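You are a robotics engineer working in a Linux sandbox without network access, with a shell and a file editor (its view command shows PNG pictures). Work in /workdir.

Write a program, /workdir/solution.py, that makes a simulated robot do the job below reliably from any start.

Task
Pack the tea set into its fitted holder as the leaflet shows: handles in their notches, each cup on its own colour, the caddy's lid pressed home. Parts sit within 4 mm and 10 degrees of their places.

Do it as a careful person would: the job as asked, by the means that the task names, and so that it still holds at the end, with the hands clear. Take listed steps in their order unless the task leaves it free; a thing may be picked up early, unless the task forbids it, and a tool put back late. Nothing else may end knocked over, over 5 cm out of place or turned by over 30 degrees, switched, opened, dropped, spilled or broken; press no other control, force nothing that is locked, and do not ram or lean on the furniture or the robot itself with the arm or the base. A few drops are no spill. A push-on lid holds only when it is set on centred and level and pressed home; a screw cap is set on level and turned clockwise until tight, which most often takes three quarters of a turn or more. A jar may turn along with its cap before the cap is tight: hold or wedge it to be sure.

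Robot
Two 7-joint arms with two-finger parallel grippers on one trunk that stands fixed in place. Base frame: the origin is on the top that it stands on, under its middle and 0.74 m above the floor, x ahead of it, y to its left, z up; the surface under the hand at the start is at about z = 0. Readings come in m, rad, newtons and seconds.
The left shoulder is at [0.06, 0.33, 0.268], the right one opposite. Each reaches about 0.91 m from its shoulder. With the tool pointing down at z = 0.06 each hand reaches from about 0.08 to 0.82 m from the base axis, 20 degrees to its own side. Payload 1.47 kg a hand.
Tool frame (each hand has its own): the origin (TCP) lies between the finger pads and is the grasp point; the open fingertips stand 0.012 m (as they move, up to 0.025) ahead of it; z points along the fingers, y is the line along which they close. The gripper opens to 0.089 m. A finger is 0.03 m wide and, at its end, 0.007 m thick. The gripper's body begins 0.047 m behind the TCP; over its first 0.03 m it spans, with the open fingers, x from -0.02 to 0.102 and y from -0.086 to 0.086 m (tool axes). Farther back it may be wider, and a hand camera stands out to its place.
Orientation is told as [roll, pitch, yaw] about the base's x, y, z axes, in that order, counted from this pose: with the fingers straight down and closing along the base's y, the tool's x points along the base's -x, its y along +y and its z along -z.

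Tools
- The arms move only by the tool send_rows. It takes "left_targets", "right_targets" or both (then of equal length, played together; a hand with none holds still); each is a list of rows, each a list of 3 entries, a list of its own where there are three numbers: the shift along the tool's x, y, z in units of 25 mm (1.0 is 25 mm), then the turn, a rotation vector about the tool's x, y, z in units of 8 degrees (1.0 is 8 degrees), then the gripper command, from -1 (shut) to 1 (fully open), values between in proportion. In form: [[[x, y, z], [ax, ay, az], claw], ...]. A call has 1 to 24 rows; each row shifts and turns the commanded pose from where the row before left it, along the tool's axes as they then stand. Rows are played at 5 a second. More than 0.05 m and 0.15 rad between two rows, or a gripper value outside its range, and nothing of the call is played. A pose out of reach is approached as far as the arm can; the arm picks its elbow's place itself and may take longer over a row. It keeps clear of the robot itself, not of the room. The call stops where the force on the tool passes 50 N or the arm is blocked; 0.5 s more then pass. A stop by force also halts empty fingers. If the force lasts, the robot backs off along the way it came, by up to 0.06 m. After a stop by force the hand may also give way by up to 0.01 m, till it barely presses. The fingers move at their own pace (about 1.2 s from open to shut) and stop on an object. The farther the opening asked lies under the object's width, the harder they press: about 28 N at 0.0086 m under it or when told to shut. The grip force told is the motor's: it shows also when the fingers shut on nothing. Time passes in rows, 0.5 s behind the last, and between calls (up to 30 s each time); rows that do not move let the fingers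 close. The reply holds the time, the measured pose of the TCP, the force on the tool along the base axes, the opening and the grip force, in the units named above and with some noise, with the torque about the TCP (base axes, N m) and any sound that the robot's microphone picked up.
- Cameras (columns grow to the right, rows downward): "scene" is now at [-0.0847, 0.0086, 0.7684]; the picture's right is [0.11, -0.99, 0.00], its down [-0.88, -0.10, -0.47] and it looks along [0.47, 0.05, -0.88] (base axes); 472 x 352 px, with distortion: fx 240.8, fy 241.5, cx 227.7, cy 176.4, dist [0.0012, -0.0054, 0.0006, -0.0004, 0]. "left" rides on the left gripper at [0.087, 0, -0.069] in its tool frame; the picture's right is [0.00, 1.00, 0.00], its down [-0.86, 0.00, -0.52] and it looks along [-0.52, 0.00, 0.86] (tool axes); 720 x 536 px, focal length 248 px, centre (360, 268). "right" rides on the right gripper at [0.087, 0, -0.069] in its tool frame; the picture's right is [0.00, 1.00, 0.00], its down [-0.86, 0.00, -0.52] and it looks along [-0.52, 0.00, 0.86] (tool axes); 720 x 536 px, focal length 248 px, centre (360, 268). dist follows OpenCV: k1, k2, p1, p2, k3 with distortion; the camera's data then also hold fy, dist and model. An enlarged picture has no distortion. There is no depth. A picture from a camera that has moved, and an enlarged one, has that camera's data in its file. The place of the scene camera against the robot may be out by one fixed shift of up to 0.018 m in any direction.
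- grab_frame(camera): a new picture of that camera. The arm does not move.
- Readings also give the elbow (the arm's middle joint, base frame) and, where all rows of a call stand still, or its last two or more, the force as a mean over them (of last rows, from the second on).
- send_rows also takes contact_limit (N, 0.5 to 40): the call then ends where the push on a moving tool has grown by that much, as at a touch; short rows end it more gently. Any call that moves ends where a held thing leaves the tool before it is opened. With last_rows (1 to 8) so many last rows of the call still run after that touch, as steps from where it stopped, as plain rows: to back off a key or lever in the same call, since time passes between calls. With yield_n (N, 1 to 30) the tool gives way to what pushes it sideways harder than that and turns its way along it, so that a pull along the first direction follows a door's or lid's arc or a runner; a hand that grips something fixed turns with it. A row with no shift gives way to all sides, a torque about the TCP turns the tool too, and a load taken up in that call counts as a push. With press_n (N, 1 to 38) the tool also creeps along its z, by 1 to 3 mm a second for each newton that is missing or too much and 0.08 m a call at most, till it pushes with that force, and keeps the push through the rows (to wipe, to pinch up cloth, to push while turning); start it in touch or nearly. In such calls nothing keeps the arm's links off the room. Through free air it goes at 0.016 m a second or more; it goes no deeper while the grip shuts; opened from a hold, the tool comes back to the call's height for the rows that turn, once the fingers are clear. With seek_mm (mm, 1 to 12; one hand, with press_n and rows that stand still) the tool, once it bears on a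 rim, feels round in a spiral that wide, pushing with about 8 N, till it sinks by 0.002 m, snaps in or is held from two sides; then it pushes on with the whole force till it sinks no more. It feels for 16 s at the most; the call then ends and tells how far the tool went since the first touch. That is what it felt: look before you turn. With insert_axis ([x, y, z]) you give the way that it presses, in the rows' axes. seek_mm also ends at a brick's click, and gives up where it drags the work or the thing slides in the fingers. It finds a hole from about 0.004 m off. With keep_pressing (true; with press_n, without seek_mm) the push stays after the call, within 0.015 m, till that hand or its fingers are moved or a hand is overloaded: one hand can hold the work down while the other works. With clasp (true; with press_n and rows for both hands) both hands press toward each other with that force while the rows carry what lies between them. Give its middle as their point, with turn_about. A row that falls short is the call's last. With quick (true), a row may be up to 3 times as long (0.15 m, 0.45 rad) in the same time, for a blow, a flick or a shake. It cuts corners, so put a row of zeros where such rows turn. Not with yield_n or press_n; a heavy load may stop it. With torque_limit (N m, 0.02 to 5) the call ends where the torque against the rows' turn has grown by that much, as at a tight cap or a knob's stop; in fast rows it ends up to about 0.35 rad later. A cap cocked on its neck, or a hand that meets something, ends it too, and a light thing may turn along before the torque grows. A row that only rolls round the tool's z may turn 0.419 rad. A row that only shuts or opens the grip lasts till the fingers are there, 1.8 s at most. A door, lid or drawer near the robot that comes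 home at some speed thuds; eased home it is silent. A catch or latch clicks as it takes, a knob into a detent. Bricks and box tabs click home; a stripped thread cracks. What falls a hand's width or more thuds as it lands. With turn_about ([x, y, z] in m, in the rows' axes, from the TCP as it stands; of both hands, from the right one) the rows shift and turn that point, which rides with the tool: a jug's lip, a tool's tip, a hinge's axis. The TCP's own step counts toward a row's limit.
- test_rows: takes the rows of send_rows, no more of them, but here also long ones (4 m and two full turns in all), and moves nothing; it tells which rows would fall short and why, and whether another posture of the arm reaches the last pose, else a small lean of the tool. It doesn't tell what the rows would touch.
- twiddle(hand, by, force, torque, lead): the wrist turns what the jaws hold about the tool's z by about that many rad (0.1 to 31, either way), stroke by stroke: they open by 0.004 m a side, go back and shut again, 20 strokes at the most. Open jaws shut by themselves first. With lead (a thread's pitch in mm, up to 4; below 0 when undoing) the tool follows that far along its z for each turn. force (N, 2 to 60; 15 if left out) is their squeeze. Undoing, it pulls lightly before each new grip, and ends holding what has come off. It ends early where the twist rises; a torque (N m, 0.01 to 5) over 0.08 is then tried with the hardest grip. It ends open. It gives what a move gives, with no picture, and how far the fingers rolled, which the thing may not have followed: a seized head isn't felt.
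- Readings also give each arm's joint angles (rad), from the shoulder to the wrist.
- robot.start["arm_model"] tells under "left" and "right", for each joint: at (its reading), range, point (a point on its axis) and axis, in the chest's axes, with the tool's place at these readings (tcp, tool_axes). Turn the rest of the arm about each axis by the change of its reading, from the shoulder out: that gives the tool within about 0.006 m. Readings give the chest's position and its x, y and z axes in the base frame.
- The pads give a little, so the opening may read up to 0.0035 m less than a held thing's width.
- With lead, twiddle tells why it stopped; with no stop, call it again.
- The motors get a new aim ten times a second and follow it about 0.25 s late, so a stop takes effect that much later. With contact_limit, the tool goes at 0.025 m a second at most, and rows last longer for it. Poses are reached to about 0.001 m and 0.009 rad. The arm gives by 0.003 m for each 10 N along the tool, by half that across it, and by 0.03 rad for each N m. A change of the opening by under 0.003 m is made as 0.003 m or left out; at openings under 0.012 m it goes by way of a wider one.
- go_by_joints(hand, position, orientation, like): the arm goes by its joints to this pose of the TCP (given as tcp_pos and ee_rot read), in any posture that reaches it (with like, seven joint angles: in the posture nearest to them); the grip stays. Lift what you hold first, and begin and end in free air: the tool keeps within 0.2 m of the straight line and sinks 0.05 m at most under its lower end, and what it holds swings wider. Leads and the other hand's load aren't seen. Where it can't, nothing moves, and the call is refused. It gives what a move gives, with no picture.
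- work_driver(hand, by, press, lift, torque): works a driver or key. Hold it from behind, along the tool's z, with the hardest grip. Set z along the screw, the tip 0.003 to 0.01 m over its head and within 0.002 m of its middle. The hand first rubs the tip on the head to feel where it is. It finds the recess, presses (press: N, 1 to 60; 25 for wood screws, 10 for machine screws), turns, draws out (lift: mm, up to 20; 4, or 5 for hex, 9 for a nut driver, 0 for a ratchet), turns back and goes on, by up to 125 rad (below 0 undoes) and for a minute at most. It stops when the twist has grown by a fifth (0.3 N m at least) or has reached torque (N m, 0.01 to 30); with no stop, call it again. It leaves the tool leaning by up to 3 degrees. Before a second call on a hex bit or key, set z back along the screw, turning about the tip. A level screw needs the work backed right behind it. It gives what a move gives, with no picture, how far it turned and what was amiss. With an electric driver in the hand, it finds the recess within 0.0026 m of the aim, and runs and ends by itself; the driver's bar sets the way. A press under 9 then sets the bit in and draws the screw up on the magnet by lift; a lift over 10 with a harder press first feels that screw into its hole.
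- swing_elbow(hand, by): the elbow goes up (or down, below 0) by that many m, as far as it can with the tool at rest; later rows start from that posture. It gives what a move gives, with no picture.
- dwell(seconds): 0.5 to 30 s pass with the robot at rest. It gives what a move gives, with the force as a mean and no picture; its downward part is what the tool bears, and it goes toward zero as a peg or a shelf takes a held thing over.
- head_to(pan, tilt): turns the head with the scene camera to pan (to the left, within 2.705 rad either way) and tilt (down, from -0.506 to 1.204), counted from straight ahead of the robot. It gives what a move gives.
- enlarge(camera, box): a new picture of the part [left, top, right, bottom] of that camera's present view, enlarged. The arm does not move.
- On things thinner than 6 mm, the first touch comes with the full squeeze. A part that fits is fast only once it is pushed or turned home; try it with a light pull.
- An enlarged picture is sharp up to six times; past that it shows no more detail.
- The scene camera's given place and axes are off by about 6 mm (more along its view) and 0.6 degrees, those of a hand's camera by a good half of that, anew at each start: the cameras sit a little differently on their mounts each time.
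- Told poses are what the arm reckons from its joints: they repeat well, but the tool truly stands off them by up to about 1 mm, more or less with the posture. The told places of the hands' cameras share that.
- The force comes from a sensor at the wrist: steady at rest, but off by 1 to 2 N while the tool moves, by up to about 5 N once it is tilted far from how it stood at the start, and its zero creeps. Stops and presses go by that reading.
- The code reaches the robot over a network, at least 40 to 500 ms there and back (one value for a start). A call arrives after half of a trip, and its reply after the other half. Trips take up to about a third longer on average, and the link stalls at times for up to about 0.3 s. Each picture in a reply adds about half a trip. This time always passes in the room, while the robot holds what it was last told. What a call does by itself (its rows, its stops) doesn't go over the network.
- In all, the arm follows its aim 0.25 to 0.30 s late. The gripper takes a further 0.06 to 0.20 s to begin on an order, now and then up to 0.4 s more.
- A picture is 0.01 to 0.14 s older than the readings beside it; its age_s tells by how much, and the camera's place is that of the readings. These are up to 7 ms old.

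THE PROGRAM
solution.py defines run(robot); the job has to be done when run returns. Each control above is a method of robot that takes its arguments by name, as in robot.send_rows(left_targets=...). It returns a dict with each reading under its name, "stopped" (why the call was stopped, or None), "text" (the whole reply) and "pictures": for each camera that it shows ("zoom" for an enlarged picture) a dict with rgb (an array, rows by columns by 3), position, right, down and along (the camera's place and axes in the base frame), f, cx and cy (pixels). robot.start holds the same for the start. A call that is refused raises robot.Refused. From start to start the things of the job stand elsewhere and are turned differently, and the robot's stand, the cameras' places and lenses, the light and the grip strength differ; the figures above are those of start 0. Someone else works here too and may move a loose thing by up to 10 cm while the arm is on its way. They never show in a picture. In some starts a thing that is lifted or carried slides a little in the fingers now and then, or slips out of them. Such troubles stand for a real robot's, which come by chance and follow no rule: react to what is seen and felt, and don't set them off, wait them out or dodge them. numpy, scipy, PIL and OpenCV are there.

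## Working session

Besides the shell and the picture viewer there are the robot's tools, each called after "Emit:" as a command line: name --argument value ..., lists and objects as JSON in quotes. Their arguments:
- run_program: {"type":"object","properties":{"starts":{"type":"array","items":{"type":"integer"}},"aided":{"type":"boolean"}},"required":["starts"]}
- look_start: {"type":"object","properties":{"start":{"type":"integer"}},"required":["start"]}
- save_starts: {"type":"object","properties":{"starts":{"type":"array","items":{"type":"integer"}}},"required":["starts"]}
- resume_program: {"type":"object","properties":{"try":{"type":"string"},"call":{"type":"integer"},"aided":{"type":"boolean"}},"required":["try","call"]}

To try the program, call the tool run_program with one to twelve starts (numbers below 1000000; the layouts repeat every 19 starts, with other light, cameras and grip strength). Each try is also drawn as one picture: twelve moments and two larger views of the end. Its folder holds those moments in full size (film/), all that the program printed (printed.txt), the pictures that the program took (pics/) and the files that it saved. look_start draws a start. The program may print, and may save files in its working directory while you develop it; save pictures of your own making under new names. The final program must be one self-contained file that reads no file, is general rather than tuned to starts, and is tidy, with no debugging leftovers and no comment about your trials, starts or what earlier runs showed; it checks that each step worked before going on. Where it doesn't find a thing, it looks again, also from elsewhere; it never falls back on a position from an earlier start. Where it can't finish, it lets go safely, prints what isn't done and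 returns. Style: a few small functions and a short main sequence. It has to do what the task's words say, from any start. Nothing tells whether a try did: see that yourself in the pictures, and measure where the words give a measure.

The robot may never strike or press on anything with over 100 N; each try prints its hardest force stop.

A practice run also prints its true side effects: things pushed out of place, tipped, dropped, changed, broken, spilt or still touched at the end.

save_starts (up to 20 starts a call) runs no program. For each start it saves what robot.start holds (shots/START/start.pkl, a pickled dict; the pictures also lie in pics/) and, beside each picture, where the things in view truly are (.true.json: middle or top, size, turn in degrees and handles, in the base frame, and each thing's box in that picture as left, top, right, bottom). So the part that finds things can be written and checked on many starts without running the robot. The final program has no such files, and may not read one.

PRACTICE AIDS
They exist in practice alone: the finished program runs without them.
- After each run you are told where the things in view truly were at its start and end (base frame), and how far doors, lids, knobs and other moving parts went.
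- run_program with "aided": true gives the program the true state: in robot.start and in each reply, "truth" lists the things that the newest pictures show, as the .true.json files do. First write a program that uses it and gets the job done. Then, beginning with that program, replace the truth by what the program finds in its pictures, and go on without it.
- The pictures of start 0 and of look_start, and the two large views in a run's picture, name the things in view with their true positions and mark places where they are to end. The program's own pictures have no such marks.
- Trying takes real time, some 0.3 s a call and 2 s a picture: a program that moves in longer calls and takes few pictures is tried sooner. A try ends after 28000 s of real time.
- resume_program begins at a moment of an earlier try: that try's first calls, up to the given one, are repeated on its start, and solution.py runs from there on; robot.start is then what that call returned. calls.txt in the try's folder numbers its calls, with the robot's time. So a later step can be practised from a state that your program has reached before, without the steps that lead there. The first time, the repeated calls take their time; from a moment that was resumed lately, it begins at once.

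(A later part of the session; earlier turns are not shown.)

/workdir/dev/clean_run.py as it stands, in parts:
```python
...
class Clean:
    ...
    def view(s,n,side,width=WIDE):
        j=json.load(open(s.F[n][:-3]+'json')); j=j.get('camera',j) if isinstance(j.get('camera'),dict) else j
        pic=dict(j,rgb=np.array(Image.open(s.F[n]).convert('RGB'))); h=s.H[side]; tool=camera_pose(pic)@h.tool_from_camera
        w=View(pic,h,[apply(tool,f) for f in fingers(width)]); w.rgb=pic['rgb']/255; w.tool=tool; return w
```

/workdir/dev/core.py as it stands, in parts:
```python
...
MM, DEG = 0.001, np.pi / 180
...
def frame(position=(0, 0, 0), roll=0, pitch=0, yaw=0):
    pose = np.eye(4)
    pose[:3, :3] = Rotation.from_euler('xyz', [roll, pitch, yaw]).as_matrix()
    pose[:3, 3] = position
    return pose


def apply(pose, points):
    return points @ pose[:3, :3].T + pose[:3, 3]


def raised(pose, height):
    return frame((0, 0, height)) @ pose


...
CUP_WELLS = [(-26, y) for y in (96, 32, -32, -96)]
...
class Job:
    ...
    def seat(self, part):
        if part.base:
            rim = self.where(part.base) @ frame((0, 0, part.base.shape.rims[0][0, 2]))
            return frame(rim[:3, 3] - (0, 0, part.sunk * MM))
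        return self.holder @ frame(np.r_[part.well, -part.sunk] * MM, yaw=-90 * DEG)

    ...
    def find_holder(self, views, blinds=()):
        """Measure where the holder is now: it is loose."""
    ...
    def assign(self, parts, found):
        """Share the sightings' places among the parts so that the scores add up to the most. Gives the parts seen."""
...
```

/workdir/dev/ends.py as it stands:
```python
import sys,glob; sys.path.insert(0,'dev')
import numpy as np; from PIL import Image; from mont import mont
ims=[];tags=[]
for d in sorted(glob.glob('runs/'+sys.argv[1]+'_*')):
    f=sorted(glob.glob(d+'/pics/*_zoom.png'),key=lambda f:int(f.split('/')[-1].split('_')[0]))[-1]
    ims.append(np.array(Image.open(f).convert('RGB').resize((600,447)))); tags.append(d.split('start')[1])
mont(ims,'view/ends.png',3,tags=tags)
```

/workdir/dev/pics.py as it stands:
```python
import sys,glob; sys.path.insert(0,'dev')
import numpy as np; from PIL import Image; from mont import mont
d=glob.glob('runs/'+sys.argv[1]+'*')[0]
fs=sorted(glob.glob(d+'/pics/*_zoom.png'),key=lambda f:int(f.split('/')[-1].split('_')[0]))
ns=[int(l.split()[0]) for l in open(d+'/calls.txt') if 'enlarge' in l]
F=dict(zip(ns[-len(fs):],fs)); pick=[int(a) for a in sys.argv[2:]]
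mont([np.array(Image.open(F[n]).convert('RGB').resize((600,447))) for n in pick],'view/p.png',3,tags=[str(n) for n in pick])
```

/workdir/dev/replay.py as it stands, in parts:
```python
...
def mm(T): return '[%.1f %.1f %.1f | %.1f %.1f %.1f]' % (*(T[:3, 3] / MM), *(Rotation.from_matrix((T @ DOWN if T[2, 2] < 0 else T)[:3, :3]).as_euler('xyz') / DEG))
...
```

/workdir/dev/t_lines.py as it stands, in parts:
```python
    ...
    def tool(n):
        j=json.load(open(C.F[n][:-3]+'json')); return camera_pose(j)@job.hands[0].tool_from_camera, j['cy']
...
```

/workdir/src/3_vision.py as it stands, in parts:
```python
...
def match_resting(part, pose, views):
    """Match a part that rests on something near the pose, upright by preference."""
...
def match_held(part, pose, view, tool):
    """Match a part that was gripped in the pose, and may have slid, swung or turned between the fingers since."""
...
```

```bash
cd /workdir; sort /tmp/yaw?_b.txt | cut -c1-160; python - <<'EOF'
import sys; sys.path.insert(0,'dev')
from clean_run import *
C=Clean('039_start1035'); p=C.P['pitcher']
print('assign with nothing found:', C.job.assign([p],[]), C.job.assign(C.job.parts,[]))
EOF
```

```text
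029_start1011 teapot [425. 100.] yaw  110 0.44 (16.6s) wrong [] | pitcher [247. 111.] yaw  -80 0.66 (11.1s) wrong []
029_start1012 teapot [425. 200.] yaw  110 0.47 (17.2s) wrong [] | pitcher [189. 371.] yaw  100 0.60 (8.9s) wrong []
029_start1013 teapot [425. 200.] yaw  110 0.53 (18.6s) wrong [] | pitcher [317. 285.] yaw -145 0.75 (12.3s) wrong []
029_start1014 teapot [476. 297.] yaw   94 0.55 (16.8s) wrong [] | pitcher [463. 467.] yaw  -87 0.72 (10.0s) wrong []
029_start1015 teapot [397. 182.] yaw -179 0.49 (16.4s) wrong [] | pitcher [308. 292.] yaw -107 0.67 (11.4s) wrong []
030_start1016 teapot [426. 299.] yaw  110 0.49 (16.5s) wrong [] | pitcher [251. 286.] yaw -102 0.70 (11.9s) wrong []
030_start1017 teapot [426. 149.] yaw  110 0.50 (16.0s) wrong [] | pitcher [435. 279.] yaw  -32 0.73 (11.3s) wrong [(129, 0.49)]
030_start1018 teapot [426. 302.] yaw  110 0.51 (16.4s) wrong [] | pitcher [291. 309.] yaw -144 0.68 (11.5s) wrong []
030_start1019 teapot [425. 300.] yaw  110 0.50 (16.0s) wrong [] | pitcher [261. 320.] yaw -101 0.70 (12.4s) wrong []
035_start1020 teapot [476. 162.] yaw  -92 0.50 (17.0s) wrong [] | pitcher [287. 216.] yaw   75 0.66 (11.7s) wrong []
035_start1021 teapot [425. 200.] yaw  110 0.54 (21.1s) wrong [] | pitcher [235. 217.] yaw  118 0.71 (18.7s) wrong []
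035_start1022 teapot [470. 161.] yaw  102 0.53 (18.9s) wrong [] | pitcher [332. 338.] yaw  -85 0.70 (15.2s) wrong []
035_start1023 teapot [410. 283.] yaw  166 0.51 (22.7s) wrong [] | pitcher [282. 277.] yaw    6 0.69 (14.9s) wrong []
035_start1024 teapot [469. 189.] yaw   79 0.50 (23.4s) wrong [] | pitcher [257. 233.] yaw   98 0.69 (17.2s) wrong []
037_start1025 teapot [394. 196.] yaw -104 0.49 (20.1s) wrong [] | pitcher [298. 198.] yaw -168 0.72 (13.2s) wrong []
037_start1026 teapot [466. 240.] yaw  -79 0.49 (20.7s) wrong [] | pitcher [245. 250.] yaw -170 0.67 (13.7s) wrong []
037_start1027 teapot [420. 183.] yaw  145 0.50 (16.9s) wrong [] | pitcher [266. 210.] yaw -138 0.69 (11.4s) wrong []
037_start1028 teapot [427. 285.] yaw   87 0.48 (17.7s) wrong [] | pitcher [227. 297.] yaw  -17 0.68 (10.6s) wrong []
037_start1029 teapot [425. 299.] yaw  110 0.50 (16.7s) wrong [] | pitcher [193. 280.] yaw  130 0.65 (9.0s) wrong []
038_start1030 teapot [425. 100.] yaw  110 0.45 (16.6s) wrong [] | pitcher [247. 112.] yaw  -80 0.66 (10.8s) wrong []
038_start1031 teapot [424. 200.] yaw  110 0.46 (19.7s) wrong [] | pitcher [188. 371.] yaw  101 0.62 (10.2s) wrong []
038_start1032 teapot [425. 199.] yaw  110 0.49 (17.2s) wrong [] | pitcher [317. 285.] yaw -145 0.70 (12.6s) wrong []
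038_start1033 teapot [477. 297.] yaw   94 0.50 (17.6s) wrong [] | pitcher [464. 468.] yaw  -87 0.70 (11.5s) wrong []
038_start1034 teapot [397. 181.] yaw  180 0.51 (17.6s) wrong [] | pitcher [309. 291.] yaw -107 0.74 (12.1s) wrong []
039_start1035 teapot [425. 300.] yaw  110 0.51 (17.7s) wrong [] | pitcher [250. 287.] yaw -101 0.70 (13.4s) wrong []
039_start1036 teapot [425. 150.] yaw  110 0.48 (19.0s) wrong [] | pitcher [435. 280.] yaw  -33 0.70 (13.6s) wrong []
039_start1037 teapot [425. 300.] yaw  110 0.54 (18.9s) wrong [] | pitcher [291. 309.] yaw -144 0.70 (12.6s) wrong [(142, 0.52)]
039_start1038 teapot [425. 300.] yaw  110 0.54 (19.2s) wrong [] | pitcher [261. 320.] yaw -101 0.70 (12.3s) wrong []
039_start1039 teapot [475. 163.] yaw  -92 0.55 (17.7s) wrong [] | pitcher [286. 216.] yaw   75 0.72 (11.4s) wrong []
assign with nothing found: [] []
```

```bash
cd /workdir && cp dev/final.py dev/final_D.py && cp -r src src_D && cp dev/final.py solution.py && md5sum solution.py && grep -c '#D' solution.py; awk 'length>120' solution.py | wc -l
```

```text
fe3f4281a4d40f4dbc1bf222465b0e43  solution.py
0
0
```

Emit:
run_program --starts '[1040,1041,1042,1043,1044]'

```text
start 1040: the program ran to its end; ended at 686 s after 339 calls; force stops 0; side effects: none; picture: runs/040_start1040/film.png
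truly, at the start (base frame, m): clay teapot middle [0.425, 0.201, 0.032], turned 110.0 degrees; deep infuser middle [0.35, 0.301, 0.024], turned -180.0 degrees; clay teapot lid middle [0.428, 0.378, 0.02], turned 29.0 degrees; white pitcher middle [0.233, 0.221, 0.035], turned 119.0 degrees; shallow sieve middle [0.307, 0.367, 0.015], turned -176.0 degrees; small white cup middle [0.427, -0.417, 0.024], turned -53.0 degrees; small green cup middle [0.329, -0.32, 0.024], turned -28.0 degrees; small blue cup middle [0.288, -0.396, 0.024], turned -62.0 degrees; small yellow cup middle [0.327, -0.211, 0.024], turned -108.0 degrees; red tea caddy middle [0.434, -0.201, 0.034], turned 154.0 degrees; bamboo tongs middle [0.465, -0.02, 0.014], turned -90.0 degrees; gold caddy lid middle [0.255, -0.26, 0.014], turned 87.0 degrees; tea set leaflet middle [0.633, 0.062, 0.133], turned -90.0 degrees; fitted tea holder middle [0.32, -0.02, 0.02], turned -90.0 degrees; tea board middle [0.35, -0.02, 0.003], turned -90.0 degrees
truly, at the end (base frame, m): clay teapot middle [0.369, 0.061, 0.046], turned -90.0 degrees; deep infuser middle [0.368, 0.062, 0.058], turned 152.0 degrees; clay teapot lid middle [0.368, 0.062, 0.082], turned 14.0 degrees; white pitcher middle [0.368, -0.047, 0.049], turned -90.0 degrees; shallow sieve middle [0.367, -0.042, 0.073], turned 95.0 degrees; small white cup middle [0.294, 0.077, 0.038], turned -57.0 degrees; small green cup middle [0.295, 0.012, 0.038], turned 78.0 degrees; small blue cup middle [0.294, -0.052, 0.038], turned -47.0 degrees; small yellow cup middle [0.295, -0.116, 0.038], turned 147.0 degrees; red tea caddy middle [0.369, -0.123, 0.048], turned -116.0 degrees; bamboo tongs middle [0.248, -0.02, 0.036], turned -90.0 degrees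; gold caddy lid middle [0.37, -0.123, 0.073], turned 147.0 degrees
sieve: it is not where it was
The tea set is packed.

start 1041: the program ran to its end; ended at 694 s after 321 calls; force stops 0; side effects: none; picture: runs/040_start1041/film.png
truly, at the start (base frame, m): clay teapot middle [0.469, 0.162, 0.032], turned 102.0 degrees; deep infuser middle [0.375, 0.212, 0.024], turned 70.0 degrees; clay teapot lid middle [0.512, 0.345, 0.018], turned 104.0 degrees; white pitcher middle [0.331, 0.333, 0.035], turned -85.0 degrees; shallow sieve middle [0.203, 0.259, 0.015], turned 36.0 degrees; small white cup middle [0.341, -0.345, 0.024], turned 147.0 degrees; small green cup middle [0.222, -0.25, 0.024], turned -161.0 degrees; small blue cup middle [0.233, -0.37, 0.024], turned 134.0 degrees; small yellow cup middle [0.321, -0.217, 0.024], turned 31.0 degrees; red tea caddy middle [0.471, -0.191, 0.034], turned -131.0 degrees; bamboo tongs middle [0.48, -0.022, 0.014], turned 76.0 degrees; gold caddy lid middle [0.455, -0.377, 0.014], turned -96.0 degrees; tea set leaflet middle [0.62, 0.015, 0.133], turned -90.0 degrees; fitted tea holder middle [0.32, -0.02, 0.02], turned -90.0 degrees; tea board middle [0.35, -0.02, 0.003], turned -90.0 degrees
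truly, at the end (base frame, m): clay teapot middle [0.368, 0.06, 0.046], turned -90.0 degrees; deep infuser middle [0.368, 0.062, 0.058], turned 25.0 degrees; clay teapot lid middle [0.367, 0.061, 0.082], turned 90.0 degrees; white pitcher middle [0.368, -0.048, 0.049], turned -90.0 degrees; shallow sieve middle [0.368, -0.042, 0.073], turned 20.0 degrees; small white cup middle [0.295, 0.076, 0.038], turned 162.0 degrees; small green cup middle [0.295, 0.012, 0.038], turned -87.0 degrees; small blue cup middle [0.294, -0.052, 0.038], turned -136.0 degrees; small yellow cup middle [0.294, -0.117, 0.038], turned -58.0 degrees; red tea caddy middle [0.369, -0.123, 0.048], turned -102.0 degrees; bamboo tongs middle [0.247, -0.022, 0.036], turned -90.0 degrees; gold caddy lid middle [0.369, -0.123, 0.072], turned 0.0 degrees
truly, parts that move: television wall switch turns from -8 (shut) to 8 (open) degrees: 8 at the start, 8 to 8 on the way, 8 at the end
The tea set is packed.

start 1042: the program ran to its end; ended at 694 s after 315 calls; force stops 0; side effects: none; picture: runs/040_start1042/film.png
truly, at the start (base frame, m): clay teapot middle [0.41, 0.284, 0.032], turned 166.0 degrees; deep infuser middle [0.413, 0.487, 0.022], turned 150.0 degrees; clay teapot lid middle [0.34, 0.405, 0.02], turned -90.0 degrees; white pitcher middle [0.288, 0.278, 0.035], turned 7.0 degrees; shallow sieve middle [0.197, 0.434, 0.015], turned -133.0 degrees; small white cup middle [0.185, -0.139, 0.022], turned -143.0 degrees; small green cup middle [0.368, -0.266, 0.024], turned 0.0 degrees; small blue cup middle [0.296, -0.21, 0.024], turned 38.0 degrees; small yellow cup middle [0.456, -0.059, 0.024], turned -162.0 degrees; red tea caddy middle [0.325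, -0.131, 0.034], turned 113.0 degrees; bamboo tongs middle [0.465, 0.08, 0.014], turned -90.0 degrees; gold caddy lid middle [0.469, -0.205, 0.014], turned 4.0 degrees; fitted tea holder middle [0.32, 0.08, 0.02], turned -90.0 degrees; tea board middle [0.35, 0.08, 0.003], turned -90.0 degrees; tea set leaflet middle [0.625, 0.08, 0.133], turned -90.0 degrees
truly, at the end (base frame, m): clay teapot middle [0.369, 0.161, 0.046], turned -90.0 degrees; deep infuser middle [0.368, 0.161, 0.058], turned -1.0 degrees; clay teapot lid middle [0.368, 0.161, 0.082], turned -152.0 degrees; white pitcher middle [0.369, 0.054, 0.049], turned -90.0 degrees; shallow sieve middle [0.368, 0.059, 0.073], turned 108.0 degrees; small white cup middle [0.295, 0.177, 0.038], turned -116.0 degrees; small green cup middle [0.295, 0.112, 0.038], turned 90.0 degrees; small blue cup middle [0.295, 0.049, 0.038], turned 81.0 degrees; small yellow cup middle [0.295, -0.016, 0.038], turned -43.0 degrees; red tea caddy middle [0.369, -0.022, 0.048], turned 113.0 degrees; bamboo tongs middle [0.247, 0.08, 0.036], turned -90.0 degrees; gold caddy lid middle [0.369, -0.022, 0.072], turned 79.0 degrees
The tea set is packed.

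start 1043: the program ran to its end; ended at 760 s after 313 calls; force stops 0; side effects: none; picture: runs/040_start1043/film.png
truly, at the start (base frame, m): clay teapot middle [0.469, 0.191, 0.032], turned 80.0 degrees; deep infuser middle [0.486, 0.366, 0.024], turned 39.0 degrees; clay teapot lid middle [0.333, 0.389, 0.02], turned 46.0 degrees; white pitcher middle [0.255, 0.238, 0.035], turned 97.0 degrees; shallow sieve middle [0.165, 0.361, 0.009], turned 30.0 degrees; small white cup middle [0.486, -0.236, 0.024], turned -34.0 degrees; small green cup middle [0.431, -0.363, 0.024], turned 43.0 degrees; small blue cup middle [0.286, -0.264, 0.024], turned 134.0 degrees; small yellow cup middle [0.362, -0.156, 0.024], turned -4.0 degrees; red tea caddy middle [0.447, -0.15, 0.034], turned -168.0 degrees; bamboo tongs middle [0.467, -0.026, 0.014], turned 67.0 degrees; gold caddy lid middle [0.503, -0.327, 0.014], turned -85.0 degrees; fitted tea holder middle [0.32, 0.03, 0.02], turned -90.0 degrees; tea board middle [0.35, 0.03, 0.003], turned -90.0 degrees; tea set leaflet middle [0.622, 0.02, 0.133], turned -90.0 degrees
truly, at the end (base frame, m): clay teapot middle [0.369, 0.111, 0.046], turned -90.0 degrees; deep infuser middle [0.368, 0.112, 0.058], turned -66.0 degrees; clay teapot lid middle [0.369, 0.111, 0.082], turned 31.0 degrees; white pitcher middle [0.369, 0.003, 0.049], turned -90.0 degrees; shallow sieve middle [0.369, 0.007, 0.073], turned -75.0 degrees; small white cup middle [0.295, 0.126, 0.038], turned -5.0 degrees; small green cup middle [0.294, 0.062, 0.038], turned 103.0 degrees; small blue cup middle [0.295, -0.002, 0.038], turned -169.0 degrees; small yellow cup middle [0.294, -0.066, 0.038], turned 56.0 degrees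; red tea caddy middle [0.369, -0.072, 0.048], turned -137.0 degrees; bamboo tongs middle [0.247, 0.03, 0.036], turned -90.0 degrees; gold caddy lid middle [0.369, -0.073, 0.073], turned -54.0 degrees
The tea set is packed.

start 1044: the program ran to its end; ended at 655 s after 305 calls; force stops 0; side effects: none; picture: runs/040_start1044/film.png
truly, at the start (base frame, m): clay teapot middle [0.394, 0.195, 0.032], turned -104.0 degrees; deep infuser middle [0.403, 0.394, 0.021], turned -66.0 degrees; clay teapot lid middle [0.206, 0.19, 0.02], turned 15.0 degrees; white pitcher middle [0.293, 0.197, 0.035], turned -168.0 degrees; shallow sieve middle [0.193, 0.335, 0.014], turned 25.0 degrees; small white cup middle [0.415, -0.402, 0.024], turned 69.0 degrees; small green cup middle [0.238, -0.258, 0.024], turned 104.0 degrees; small blue cup middle [0.28, -0.324, 0.024], turned 77.0 degrees; small yellow cup middle [0.311, -0.239, 0.024], turned 19.0 degrees; red tea caddy middle [0.453, -0.205, 0.034], turned -30.0 degrees; bamboo tongs middle [0.465, -0.02, 0.014], turned -90.0 degrees; gold caddy lid middle [0.479, -0.361, 0.014], turned -177.0 degrees; fitted tea holder middle [0.32, -0.02, 0.02], turned -90.0 degrees; tea board middle [0.35, -0.02, 0.003], turned -90.0 degrees; tea set leaflet middle [0.625, -0.02, 0.133], turned -90.0 degrees
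truly, at the end (base frame, m): clay teapot middle [0.368, 0.06, 0.046], turned -90.0 degrees; deep infuser middle [0.368, 0.062, 0.058], turned 145.0 degrees; clay teapot lid middle [0.369, 0.062, 0.082], turned -15.0 degrees; white pitcher middle [0.369, -0.047, 0.049], turned -90.0 degrees; shallow sieve middle [0.368, -0.041, 0.073], turned -38.0 degrees; small white cup middle [0.294, 0.076, 0.038], turned 69.0 degrees; small green cup middle [0.294, 0.012, 0.038], turned 149.0 degrees; small blue cup middle [0.294, -0.052, 0.038], turned 122.0 degrees; small yellow cup middle [0.295, -0.117, 0.038], turned -70.0 degrees; red tea caddy middle [0.369, -0.121, 0.048], turned 31.0 degrees; bamboo tongs middle [0.247, -0.019, 0.036], turned -90.0 degrees; gold caddy lid middle [0.369, -0.121, 0.072], turned -102.0 degrees
The tea set is packed.
```

```bash
cd /workdir && python dev/ends.py 040 && grep -h -i -B3 -A1 "snap" runs/035_start102[013]/log.txt | cut -c1-260 | head -30
```

```text
   rows right 4 {} [368.9 -123.0 129.0 | -0.1 0.4 -119.6] off [-1.8 -0.6 9.5 | -0.0 0.1 -0.0] w 0.0 [-0.1 -0.7 -0.6] None 518.9 
   rows right 5 {} [368.5 -122.7 121.0 | 0.0 -0.3 -119.6] off [-0.2 -0.3 -0.4 | 0.0 -0.3 -0.1] w 0.0 [-0.1 -0.6 -0.3] None 520.8 
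   rows right 5 {'contact_limit': 5} [370.2 -122.6 104.4 | 0.0 -0.2 -119.6] off [0.7 1.2 -2.8 | -0.0 -0.2 -0.1] w 0.0 [-0.1 -0.7  0.7] stopped in row 5 (right hand): the force on the tool changed by as much as was asked; the commanded pose now lies on the row'
   rows right 12 {'press_n': 30} [370.8 -121.9 102.7 | 0.0 -0.2 -119.6] off [0.9 0.2 1.7 | 0.0 0.0 0.0] w 0.0 [-10.8  -6.   29.8] None 526.4 heard: snap
   rows right 4 {} [369.2 -122.9 125.0 | 0.0 -0.1 -119.6] off [-1.6 -0.9 12.7 | -0.0 0.1 -0.0] w 0.0 [ 0.1 -0.5 -0.6] None 528.1 
--
   rows right 2 {} [369.0 -121.1 146.0 | -1.5 1.4 -120.1] off [-0.2 -0.2 0.3 | -0.0 0.1 -0.0] w 0.0 [0.  0.6 0.1] None 480.9 
   rows right 4 {} [369.4 -121.3 120.8 | -0.3 -0.5 -120.1] off [0.4 0.3 0.3 | 0.3 -0.5 -0.1] w 0.0 [0.1 0.7 0.4] None 482.6 
   rows right 5 {'contact_limit': 5} [369.1 -121.5 104.7 | 0.0 0.2 -120.2] off [0.1 0.2 -2.6 | 0.0 0.2 0.0] w 0.0 [0.6 0.5 1.4] stopped in row 5 (right hand): the force on the tool changed by as much as was asked; the commanded pose now lies on the row's line,
   rows right 12 {'press_n': 22} [369.8 -120.6 102.8 | 0.1 0.1 -120.1] off [1.1 0.2 1.9 | -0.1 -0.1 -0.1] w 0.0 [-4.1 -4.9 22.8] None 488.1 heard: snap
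   rows right 4 {} [368.7 -121.9 128.9 | 0.1 0.1 -120.1] off [-1.7 -0.3 8.9 | -0.0 0.0 -0.0] w 0.0 [-0.1  0.7  0.1] None 489.9 
--
   rows right 2 {} [369.2 -23.5 144.9 | -0.6 0.7 -120.0] off [0.2 -0.0 0.9 | -0.0 0.2 -0.0] w 0.0 [-0.1 -0.4  0.4] None 443.2 
   rows right 4 {} [368.3 -22.3 120.5 | -0.3 0.3 -120.0] off [0.2 -0.2 0.4 | 0.3 0.3 0.1] w 0.0 [-0.3 -0.3  0.4] None 444.7 
   rows right 5 {'contact_limit': 5} [368.9 -22.2 104.7 | 0.1 -0.1 -119.5] off [0.6 0.2 -2.8 | -0.1 -0.1 -0.3] w 0.0 [-0.1 -0.3  1.1] stopped in row 5 (right hand): the force on the tool changed by as much as was asked; the commanded pose now lies on the row's
   rows right 12 {'press_n': 22} [369.3 -21.4 102.9 | 0.3 -0.1 -119.4] off [0.9 -0.0 1.8 | -0.2 0.0 -0.1] w 0.0 [-7.  -5.2 22.1] None 449.8 heard: snap
   rows right 4 {} [368.4 -22.6 128.0 | 0.1 0.0 -119.5] off [-1.5 -0.2 9.9 | 0.2 0.1 0.1] w 0.0 [-0.2 -0.5  0.5] None 451.3 
```

View /workdir/view/ends.png

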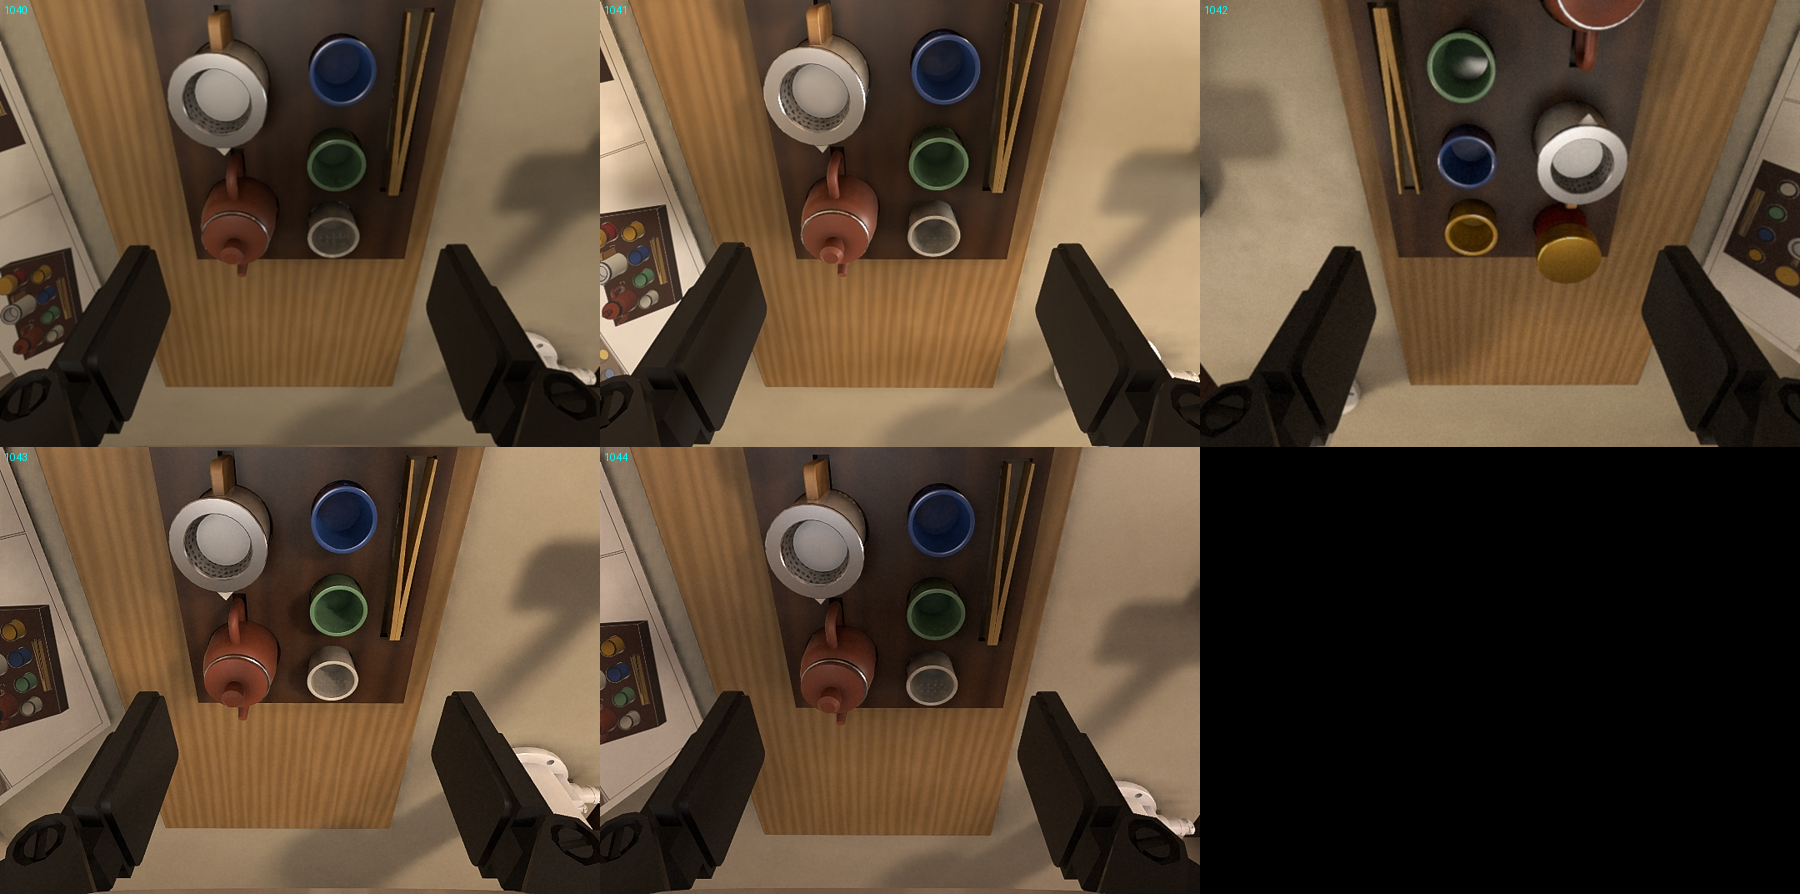

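Emit:
run_program --starts '[1045,1046,1047,1048,1049]'

```text
start 1045: the program ran to its end; ended at 702 s after 311 calls; force stops 0; side effects: none; picture: runs/041_start1045/film.png
truly, at the start (base frame, m): clay teapot middle [0.466, 0.24, 0.032], turned -78.0 degrees; deep infuser middle [0.422, 0.442, 0.021], turned -43.0 degrees; clay teapot lid middle [0.494, 0.377, 0.02], turned -177.0 degrees; white pitcher middle [0.239, 0.248, 0.035], turned -170.0 degrees; shallow sieve middle [0.225, 0.421, 0.015], turned -51.0 degrees; small white cup middle [0.404, -0.357, 0.024], turned -133.0 degrees; small green cup middle [0.39, -0.255, 0.024], turned 153.0 degrees; small blue cup middle [0.289, -0.247, 0.024], turned 37.0 degrees; small yellow cup middle [0.379, -0.179, 0.024], turned -105.0 degrees; red tea caddy middle [0.445, -0.18, 0.034], turned -90.0 degrees; bamboo tongs middle [0.493, -0.035, 0.014], turned -80.0 degrees; gold caddy lid middle [0.182, -0.081, 0.011], turned -14.0 degrees; tea set leaflet middle [0.625, 0.03, 0.133], turned -90.0 degrees; fitted tea holder middle [0.32, 0.03, 0.02], turned -90.0 degrees; tea board middle [0.35, 0.03, 0.003], turned -90.0 degrees
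truly, at the end (base frame, m): clay teapot middle [0.369, 0.111, 0.046], turned -90.0 degrees; deep infuser middle [0.368, 0.111, 0.058], turned -174.0 degrees; clay teapot lid middle [0.368, 0.112, 0.082], turned 164.0 degrees; white pitcher middle [0.368, 0.004, 0.049], turned -90.0 degrees; shallow sieve middle [0.369, 0.009, 0.073], turned -158.0 degrees; small white cup middle [0.295, 0.126, 0.038], turned -132.0 degrees; small green cup middle [0.295, 0.063, 0.038], turned -131.0 degrees; small blue cup middle [0.295, -0.002, 0.038], turned 90.0 degrees; small yellow cup middle [0.294, -0.065, 0.038], turned -13.0 degrees; red tea caddy middle [0.369, -0.073, 0.048], turned -30.0 degrees; bamboo tongs middle [0.247, 0.03, 0.036], turned -90.0 degrees; gold caddy lid middle [0.369, -0.073, 0.072], turned 46.0 degrees
sieve: the fingers met something
The tea set is packed.

start 1046: the program ran to its end; ended at 773 s after 350 calls; force stops 0; side effects: none; picture: runs/041_start1046/film.png
truly, at the start (base frame, m): clay teapot middle [0.418, 0.185, 0.032], turned 146.0 degrees; deep infuser middle [0.435, 0.316, 0.024], turned 61.0 degrees; clay teapot lid middle [0.286, 0.378, 0.02], turned 95.0 degrees; white pitcher middle [0.26, 0.207, 0.035], turned -139.0 degrees; shallow sieve middle [0.204, 0.333, 0.015], turned -61.0 degrees; small white cup middle [0.41, -0.287, 0.024], turned -168.0 degrees; small green cup middle [0.515, -0.382, 0.022], turned -141.0 degrees; small blue cup middle [0.298, -0.3, 0.024], turned -15.0 degrees; small yellow cup middle [0.401, -0.21, 0.024], turned -36.0 degrees; red tea caddy middle [0.475, -0.179, 0.034], turned -169.0 degrees; bamboo tongs middle [0.465, -0.02, 0.014], turned -90.0 degrees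; gold caddy lid middle [0.359, -0.398, 0.014], turned 155.0 degrees; tea set leaflet middle [0.626, -0.088, 0.133], turned -90.0 degrees; fitted tea holder middle [0.32, -0.02, 0.02], turned -90.0 degrees; tea board middle [0.35, -0.02, 0.003], turned -90.0 degrees
truly, at the end (base frame, m): clay teapot middle [0.369, 0.061, 0.046], turned -90.0 degrees; deep infuser middle [0.37, 0.062, 0.058], turned 1.0 degrees; clay teapot lid middle [0.369, 0.062, 0.082], turned 19.0 degrees; white pitcher middle [0.369, -0.047, 0.049], turned -90.0 degrees; shallow sieve middle [0.369, -0.041, 0.073], turned -122.0 degrees; small white cup middle [0.295, 0.077, 0.038], turned -167.0 degrees; small green cup middle [0.295, 0.012, 0.038], turned -38.0 degrees; small blue cup middle [0.294, -0.051, 0.038], turned 1.0 degrees; small yellow cup middle [0.295, -0.115, 0.038], turned -141.0 degrees; red tea caddy middle [0.369, -0.122, 0.048], turned -138.0 degrees; bamboo tongs middle [0.247, -0.02, 0.036], turned -90.0 degrees; gold caddy lid middle [0.369, -0.122, 0.072], turned -145.0 degrees
teapot: it is not where it was
The tea set is packed.

start 1047: the program ran to its end; ended at 819 s after 347 calls; force stops 0; side effects: none; picture: runs/041_start1047/film.png
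truly, at the start (base frame, m): clay teapot middle [0.426, 0.288, 0.032], turned 87.0 degrees; deep infuser middle [0.416, 0.494, 0.021], turned 104.0 degrees; clay teapot lid middle [0.415, 0.412, 0.02], turned 120.0 degrees; white pitcher middle [0.232, 0.296, 0.035], turned -17.0 degrees; shallow sieve middle [0.218, 0.434, 0.015], turned -157.0 degrees; small white cup middle [0.248, -0.156, 0.024], turned 75.0 degrees; small green cup middle [0.373, -0.288, 0.024], turned -97.0 degrees; small blue cup middle [0.187, -0.29, 0.022], turned -18.0 degrees; small yellow cup middle [0.4, -0.125, 0.024], turned 153.0 degrees; red tea caddy middle [0.477, -0.099, 0.034], turned -124.0 degrees; bamboo tongs middle [0.458, 0.138, 0.014], turned -79.0 degrees; gold caddy lid middle [0.414, -0.199, 0.014], turned 41.0 degrees; fitted tea holder middle [0.32, 0.08, 0.02], turned -90.0 degrees; tea board middle [0.35, 0.08, 0.003], turned -90.0 degrees; tea set leaflet middle [0.626, 0.138, 0.133], turned -90.0 degrees
truly, at the end (base frame, m): clay teapot middle [0.369, 0.16, 0.046], turned -90.0 degrees; deep infuser middle [0.369, 0.162, 0.058], turned -46.0 degrees; clay teapot lid middle [0.369, 0.161, 0.082], turned 105.0 degrees; white pitcher middle [0.369, 0.053, 0.049], turned -90.0 degrees; shallow sieve middle [0.369, 0.058, 0.073], turned 98.0 degrees; small white cup middle [0.294, 0.176, 0.038], turned 91.0 degrees; small green cup middle [0.295, 0.112, 0.038], turned -53.0 degrees; small blue cup middle [0.294, 0.047, 0.038], turned 120.0 degrees; small yellow cup middle [0.295, -0.016, 0.038], turned -117.0 degrees; red tea caddy middle [0.37, -0.022, 0.048], turned -79.0 degrees; bamboo tongs middle [0.247, 0.079, 0.036], turned -90.0 degrees; gold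 caddy lid middle [0.37, -0.022, 0.072], turned 41.0 degrees
sieve: the fingers met something
The tea set is packed.

start 1048: the program ran to its end; ended at 921 s after 471 calls; force stops 0; side effects: none; picture: runs/041_start1048/film.png
truly, at the start (base frame, m): clay teapot middle [0.425, 0.301, 0.032], turned 110.0 degrees; deep infuser middle [0.38, 0.408, 0.024], turned -170.0 degrees; clay teapot lid middle [0.361, 0.489, 0.018], turned -157.0 degrees; white pitcher middle [0.182, 0.284, 0.033], turned 130.0 degrees; shallow sieve middle [0.177, 0.39, 0.009], turned 126.0 degrees; small white cup middle [0.347, -0.248, 0.024], turned -11.0 degrees; small green cup middle [0.224, -0.101, 0.024], turned -80.0 degrees; small blue cup middle [0.077, -0.207, 0.018], turned -1.0 degrees; small yellow cup middle [0.385, -0.116, 0.024], turned -15.0 degrees; red tea caddy middle [0.466, -0.136, 0.034], turned 135.0 degrees; bamboo tongs middle [0.446, 0.144, 0.014], turned 99.0 degrees; gold caddy lid middle [0.444, -0.286, 0.014], turned -28.0 degrees; fitted tea holder middle [0.32, 0.08, 0.02], turned -90.0 degrees; tea board middle [0.35, 0.08, 0.003], turned -90.0 degrees; tea set leaflet middle [0.621, 0.093, 0.133], turned -89.0 degrees
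truly, at the end (base frame, m): clay teapot middle [0.363, 0.159, 0.046], turned -89.0 degrees; deep infuser middle [0.362, 0.16, 0.058], turned 71.0 degrees; clay teapot lid middle [0.361, 0.159, 0.082], turned 87.0 degrees; white pitcher middle [0.365, 0.052, 0.049], turned -89.0 degrees; shallow sieve middle [0.364, 0.056, 0.073], turned 38.0 degrees; small white cup middle [0.288, 0.173, 0.038], turned -33.0 degrees; small green cup middle [0.289, 0.109, 0.038], turned -79.0 degrees; small blue cup middle [0.29, 0.045, 0.038], turned 44.0 degrees; small yellow cup middle [0.291, -0.02, 0.038], turned 62.0 degrees; red tea caddy middle [0.366, -0.024, 0.048], turned 121.0 degrees; bamboo tongs middle [0.241, 0.076, 0.036], turned -89.0 degrees; gold caddy lid middle [0.366, -0.024, 0.072], turned 48.0 degrees
pitcher: the pitcher had to be set down elsewhere first
caddy: it is not where it was
white cup: it does not sit in its seat
The tea set is packed.

start 1049: the program ran to its end; ended at 601 s after 299 calls; force stops 0; side effects: none; picture: runs/041_start1049/film.png
truly, at the start (base frame, m): clay teapot middle [0.425, 0.101, 0.032], turned 110.0 degrees; deep infuser middle [0.454, 0.204, 0.024], turned -96.0 degrees; clay teapot lid middle [0.351, 0.257, 0.02], turned -166.0 degrees; white pitcher middle [0.248, 0.107, 0.035], turned -80.0 degrees; shallow sieve middle [0.269, 0.237, 0.015], turned 4.0 degrees; small white cup middle [0.494, -0.439, 0.024], turned -59.0 degrees; small green cup middle [0.338, -0.391, 0.024], turned 177.0 degrees; small blue cup middle [0.182, -0.468, 0.021], turned 49.0 degrees; small yellow cup middle [0.35, -0.33, 0.024], turned -90.0 degrees; red tea caddy middle [0.469, -0.245, 0.034],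 turned 175.0 degrees; bamboo tongs middle [0.465, -0.12, 0.014], turned -90.0 degrees; gold caddy lid middle [0.328, -0.5, 0.014], turned -75.0 degrees; fitted tea holder middle [0.32, -0.12, 0.02], turned -90.0 degrees; tea board middle [0.35, -0.12, 0.003], turned -90.0 degrees; tea set leaflet middle [0.631, -0.137, 0.133], turned -90.0 degrees
truly, at the end (base frame, m): clay teapot middle [0.369, -0.04, 0.046], turned -90.0 degrees; deep infuser middle [0.368, -0.038, 0.058], turned -168.0 degrees; clay teapot lid middle [0.368, -0.038, 0.082], turned 164.0 degrees; white pitcher middle [0.368, -0.147, 0.049], turned -90.0 degrees; shallow sieve middle [0.369, -0.142, 0.073], turned -70.0 degrees; small white cup middle [0.295, -0.023, 0.038], turned -24.0 degrees; small green cup middle [0.294, -0.088, 0.038], turned -137.0 degrees; small blue cup middle [0.294, -0.152, 0.038], turned -117.0 degrees; small yellow cup middle [0.295, -0.216, 0.038], turned -164.0 degrees; red tea caddy middle [0.369, -0.222, 0.048], turned -135.0 degrees; bamboo tongs middle [0.247, -0.12, 0.036], turned -90.0 degrees; gold caddy lid middle [0.369, -0.222, 0.072], turned 15.0 degrees
The tea set is packed.
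```

```bash
cd /workdir && python dev/ends.py 041 && awk '{printf "%s:%s:%s ", $1,$2,substr($4,1,4)}' runs/041_start1048/calls.txt | tr ' ' '\n' | grep -v test | sed -n '50,500p' | tr '\n' ' '
```

```text
50:183.4:send 51:188.2:send 52:189.1:send 53:190.5:go_b 56:196.1:send 57:196.3:enla 58:197.9:send 59:201.0:send 60:202.7:send 61:203.9:send 62:204.1:enla 63:211.2:send 64:212.8:send 65:212.9:enla 66:215.0:send 67:217.0:send 68:218.5:send 69:220.5:send 70:220.7:enla 71:222.2:send 72:227.0:send 73:227.8:send 74:228.9:go_b 86:232.9:send 87:234.4:send 88:235.3:send 89:236.3:go_b 131:246.2:send 132:247.7:send 133:248.6:send 134:249.6:go_b 137:254.7:send 138:254.9:enla 139:256.3:send 140:259.5:send 141:261.2:send 142:262.5:send 143:262.6:enla 144:264.4:send 146:268.7:send 147:271.0:send 148:272.4:send 149:274.1:send 150:276.0:send 151:279.6:send 152:280.5:send 153:281.5:go_b 154:285.1:send 155:285.3:enla 156:289.0:send 157:289.2:enla 158:292.9:send 159:293.0:enla 160:315.9:send 161:319.3:send 162:320.2:send 163:321.2:go_b 166:328.3:send 167:328.4:enla 168:330.2:send 169:333.3:send 170:335.0:send 171:336.4:send 172:336.5:enla 173:344.3:send 174:347.4:send 175:347.6:enla 176:349.5:send 177:351.6:send 178:352.9:send 179:354.8:send 180:355.0:enla 183:362.8:send 184:363.8:send 185:364.0:enla 186:365.3:send 187:368.4:send 188:370.4:send 189:371.8:send 190:372.1:enla 191:377.4:send 192:377.6:enla 193:379.3:send 194:379.5:enla 195:381.1:send 196:383.7:send 197:385.1:send 198:387.0:send 199:387.2:enla 202:394.0:send 203:394.2:enla 204:395.8:send 205:398.9:send 206:400.6:send 207:401.9:send 208:402.1:enla 209:408.5:send 210:411.2:send 211:411.4:enla 212:413.1:send 213:414.9:send 214:416.2:send 215:418.1:send 216:418.3:enla 219:426.1:send 220:426.3:enla 221:427.6:send 222:430.8:send 223:432.3:send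 224:433.6:send 225:433.8:enla 226:439.4:send 227:439.6:enla 228:441.2:send 229:441.5:enla 230:443.1:send 231:444.7:send 232:446.0:send 233:447.9:send 234:448.1:enla 235:449.4:send 236:454.3:send 237:455.2:send 238:457.0:go_b 241:464.6:send 242:464.8:enla 243:466.9:send 244:468.0:send 245:473.2:send 246:474.1:send 247:475.1:go_b 248:479.6:send 249:479.8:enla 250:483.2:send 251:483.4:enla 252:487.1:send 253:487.3:enla 254:498.0:send 255:502.6:send 256:503.5:send 257:504.8:go_b 260:512.1:send 261:512.2:enla 262:513.7:send 263:516.8:send 264:518.9:send 265:520.1:send 266:520.3:enla 267:524.5:send 268:524.7:enla 269:526.7:send 270:528.9:send 271:530.1:send 272:532.1:send 273:532.3:enla 274:533.8:send 275:539.7:send 276:540.6:send 277:541.7:go_b 280:547.8:send 281:548.0:enla 282:549.4:send 283:552.6:send 284:554.7:send 285:556.0:send 286:556.2:enla 287:561.4:send 288:561.6:enla 289:563.2:send 290:565.1:send 291:566.6:send 292:568.7:send 293:568.9:enla 294:571.0:send 295:572.5:send 296:574.4:send 297:577.5:send 298:579.0:send 299:580.4:send 300:586.9:send 301:587.8:send 302:588.9:go_b 305:595.1:send 306:595.3:enla 307:596.6:send 308:599.8:send 309:601.3:send 310:602.6:send 311:602.8:enla 312:609.9:send 313:612.6:send 314:612.8:enla 315:614.4:send 316:616.3:send 317:618.2:send 318:619.3:send 319:619.5:enla 320:621.1:send 321:621.3:enla 322:622.9:send 323:624.6:send 324:626.3:send 325:627.4:send 326:627.6:enla 327:629.1:send 328:630.8:send 329:648.8:send 330:650.7:send 331:652.6:send 332:652.8:enla 333:654.3:send 334:660.6:send 335:663.7:send 336:664.6:send 337:665.7:go_b 338:666.6:send 339:668.1:send 340:669.1:send 341:670.0:go_b 342:674.3:send 343:674.5:enla 344:677.9:send 345:678.2:enla 346:681.8:send 347:682.0:enla 348:690.8:send 349:694.5:send 350:695.5:send 351:696.4:go_b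 354:704.2:send 355:704.4:enla 356:705.8:send 357:708.9:send 358:710.6:send 359:711.9:send 360:712.0:enla 361:714.8:send 362:715.0:enla 363:716.6:send 364:716.8:enla 365:718.3:send 366:720.4:send 367:722.0:send 368:723.9:send 369:724.1:enla 370:725.5:send 371:730.1:send 372:731.0:send 373:731.9:go_b 376:739.6:send 377:739.8:enla 378:741.1:send 379:744.0:send 380:746.0:send 381:747.3:send 382:747.5:enla 383:752.1:send 384:752.3:enla 385:753.9:send 386:754.1:enla 387:755.6:send 388:757.8:send 389:759.3:send 390:761.2:send 391:761.4:enla 392:762.9:send 393:769.1:send 394:771.2:send 395:772.3:send 396:773.2:go_b 399:781.4:send 400:782.3:send 401:782.5:enla 402:784.2:send 403:787.9:send 404:790.3:send 405:791.6:send 406:791.8:enla 407:798.0:send 408:798.9:send 409:799.0:enla 410:800.6:send 411:802.8:send 412:804.1:send 413:806.0:send 414:806.2:enla 415:807.9:send 416:814.1:send 417:815.4:send 418:816.3:send 419:818.8:go_b 422:826.7:send 423:826.9:enla 424:828.2:send 425:831.5:send 426:833.1:send 427:834.4:send 428:834.6:enla 429:839.6:send 430:839.8:enla 431:841.3:send 432:843.4:send 433:844.7:send 434:846.6:send 435:846.8:enla 436:848.3:send 437:854.3:send 438:855.2:send 439:856.1:go_b 442:863.9:send 443:864.0:enla 444:865.5:send 445:868.6:send 446:870.1:send 447:871.5:send 448:871.7:enla 449:879.7:send 450:881.6:send 451:881.8:enla 452:883.7:send 453:884.0:enla 454:885.8:send 455:887.5:send 456:888.8:send 457:890.8:send 458:890.9:enla 459:892.4:send 460:898.0:send 461:898.9:send 462:900.0:go_b 463:904.7:send 464:904.9:enla 465:910.6:send 466:911.7:send 467:911.9:enla 468:913.9:send 469:918.7:send 470:919.6:send 471:920.5:go_b 
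```

View /workdir/view/ends.png

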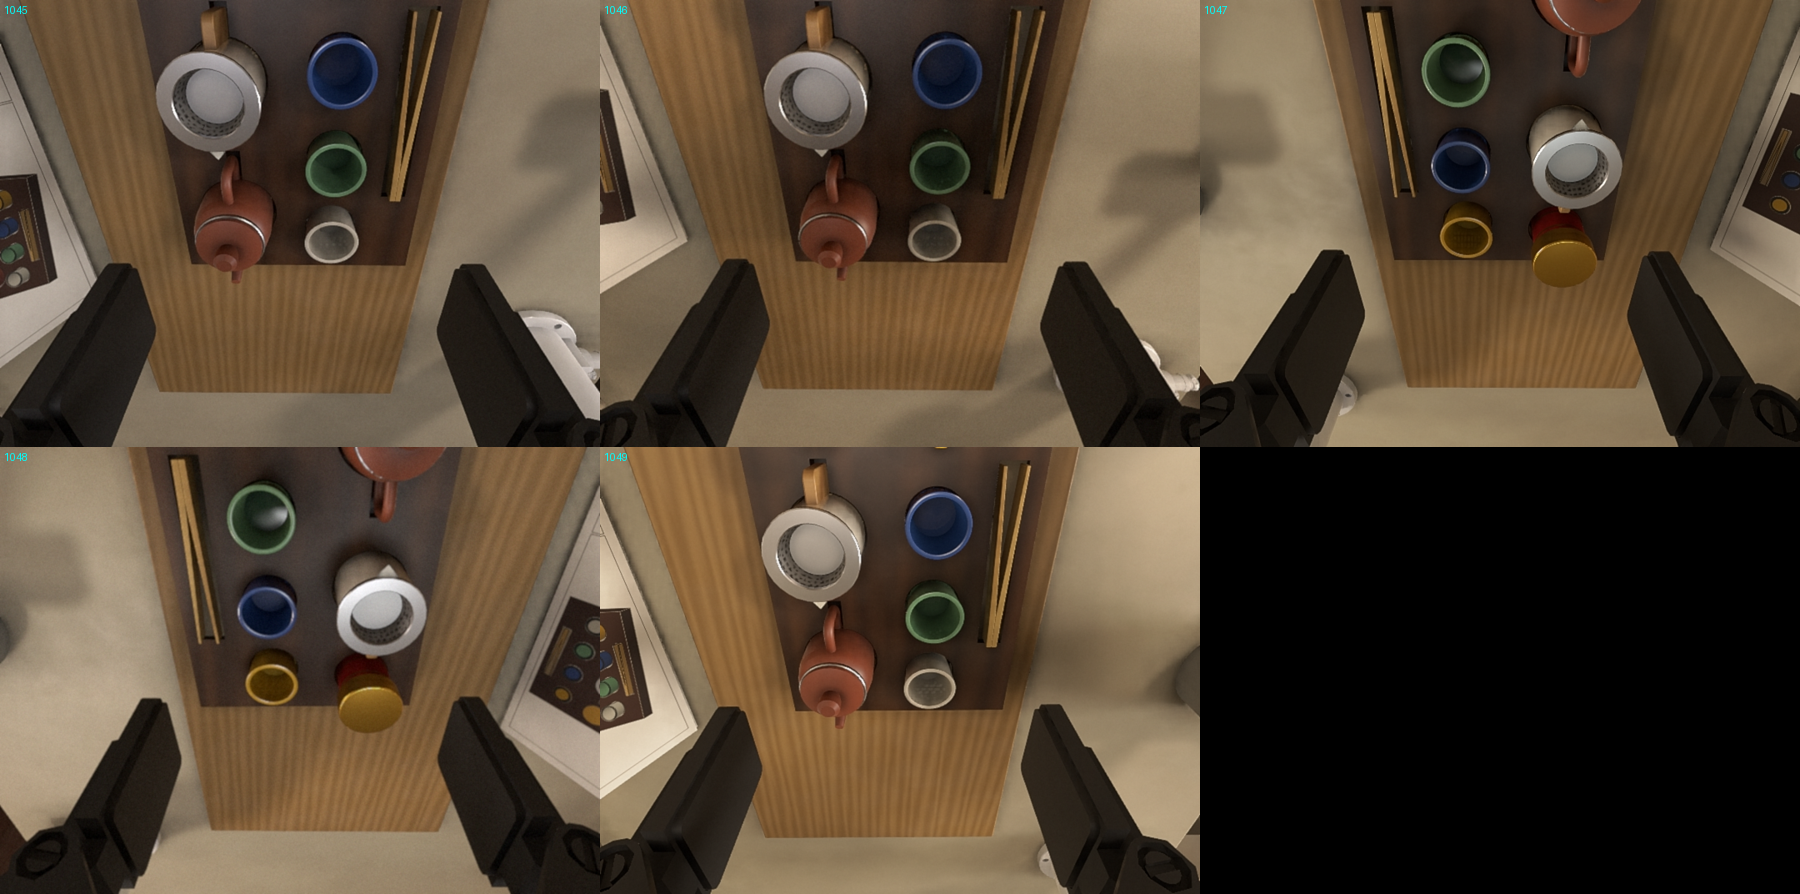

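```bash
cd /workdir && python dev/pics.py 041_start1048 306 311 314 319 321 326 332 345 355 && cat > /tmp/t.py <<'EOF'
import sys; sys.path.insert(0,'dev')
from clean_run import *
C=Clean('041_start1048'); job=C.job; p=C.P['white cup']; p.well=CUP_WELLS[0]
print('holder',mm(job.holder))
for n in ('teapot','pitcher','infuser','sieve','teapot lid','caddy','caddy lid'):
    q=C.P[n]; q.pose=inv(job.holder)@job.seat(q); q.packed=True
p.pose=frame((0.347,-0.248,0.006))
v=C.view(306,'right',53.6*MM); pose,s=match_resting(p,p.pose,[v]); print(306,mm(v.tool),mm(pose),s)
g=None
for n in (311,314,319,321,326):
    v=C.view(n,'right',39*MM)
    if g is None: g=inv(raised(v.tool,-15*MM))@pose
    q,s=match_held(p,v.tool@g,v,v.tool)
    job.find_holder([v],[apply(q,solid) for solid in p.shape.solids])
    print(n,'tool',mm(v.tool),'cup',mm(q),'%.2f'%s,'vs gripped',mm(inv(g)@inv(v.tool)@q),'holder',mm(job.holder),'seat',mm(job.seat(p)))
for n,side in ((332,'right'),(345,'left'),(355,'left'),(464,'right')):
    try: job.find_holder([C.view(n,side)]); print(n,mm(job.holder))
    except Exception as e: print(n,e)
EOF
python /tmp/t.py
```

```text
holder [321.4 78.6 34.0 | -0.0 -0.0 -0.2]
306 [345.4 -248.8 111.3 | -0.1 0.0 -150.0] [346.6 -248.1 6.1 | -0.3 0.2 0.0] 0.7896413663672713Traceback (most recent call last):
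  File "/tmp/t.py", line 14, in <module>
    job.find_holder([v],[apply(q,solid) for solid in p.shape.solids])
    ~~~~~~~~~~~~~~~^^^^^^^^^^^^^^^^^^^^^^^^^^^^^^^^^^^^^^^^^^^^^^^^^^
  File "/workdir/dev/core.py", line 864, in find_holder
    raise Setback('the holder was not found')
core.Setback: the holder was not found
```

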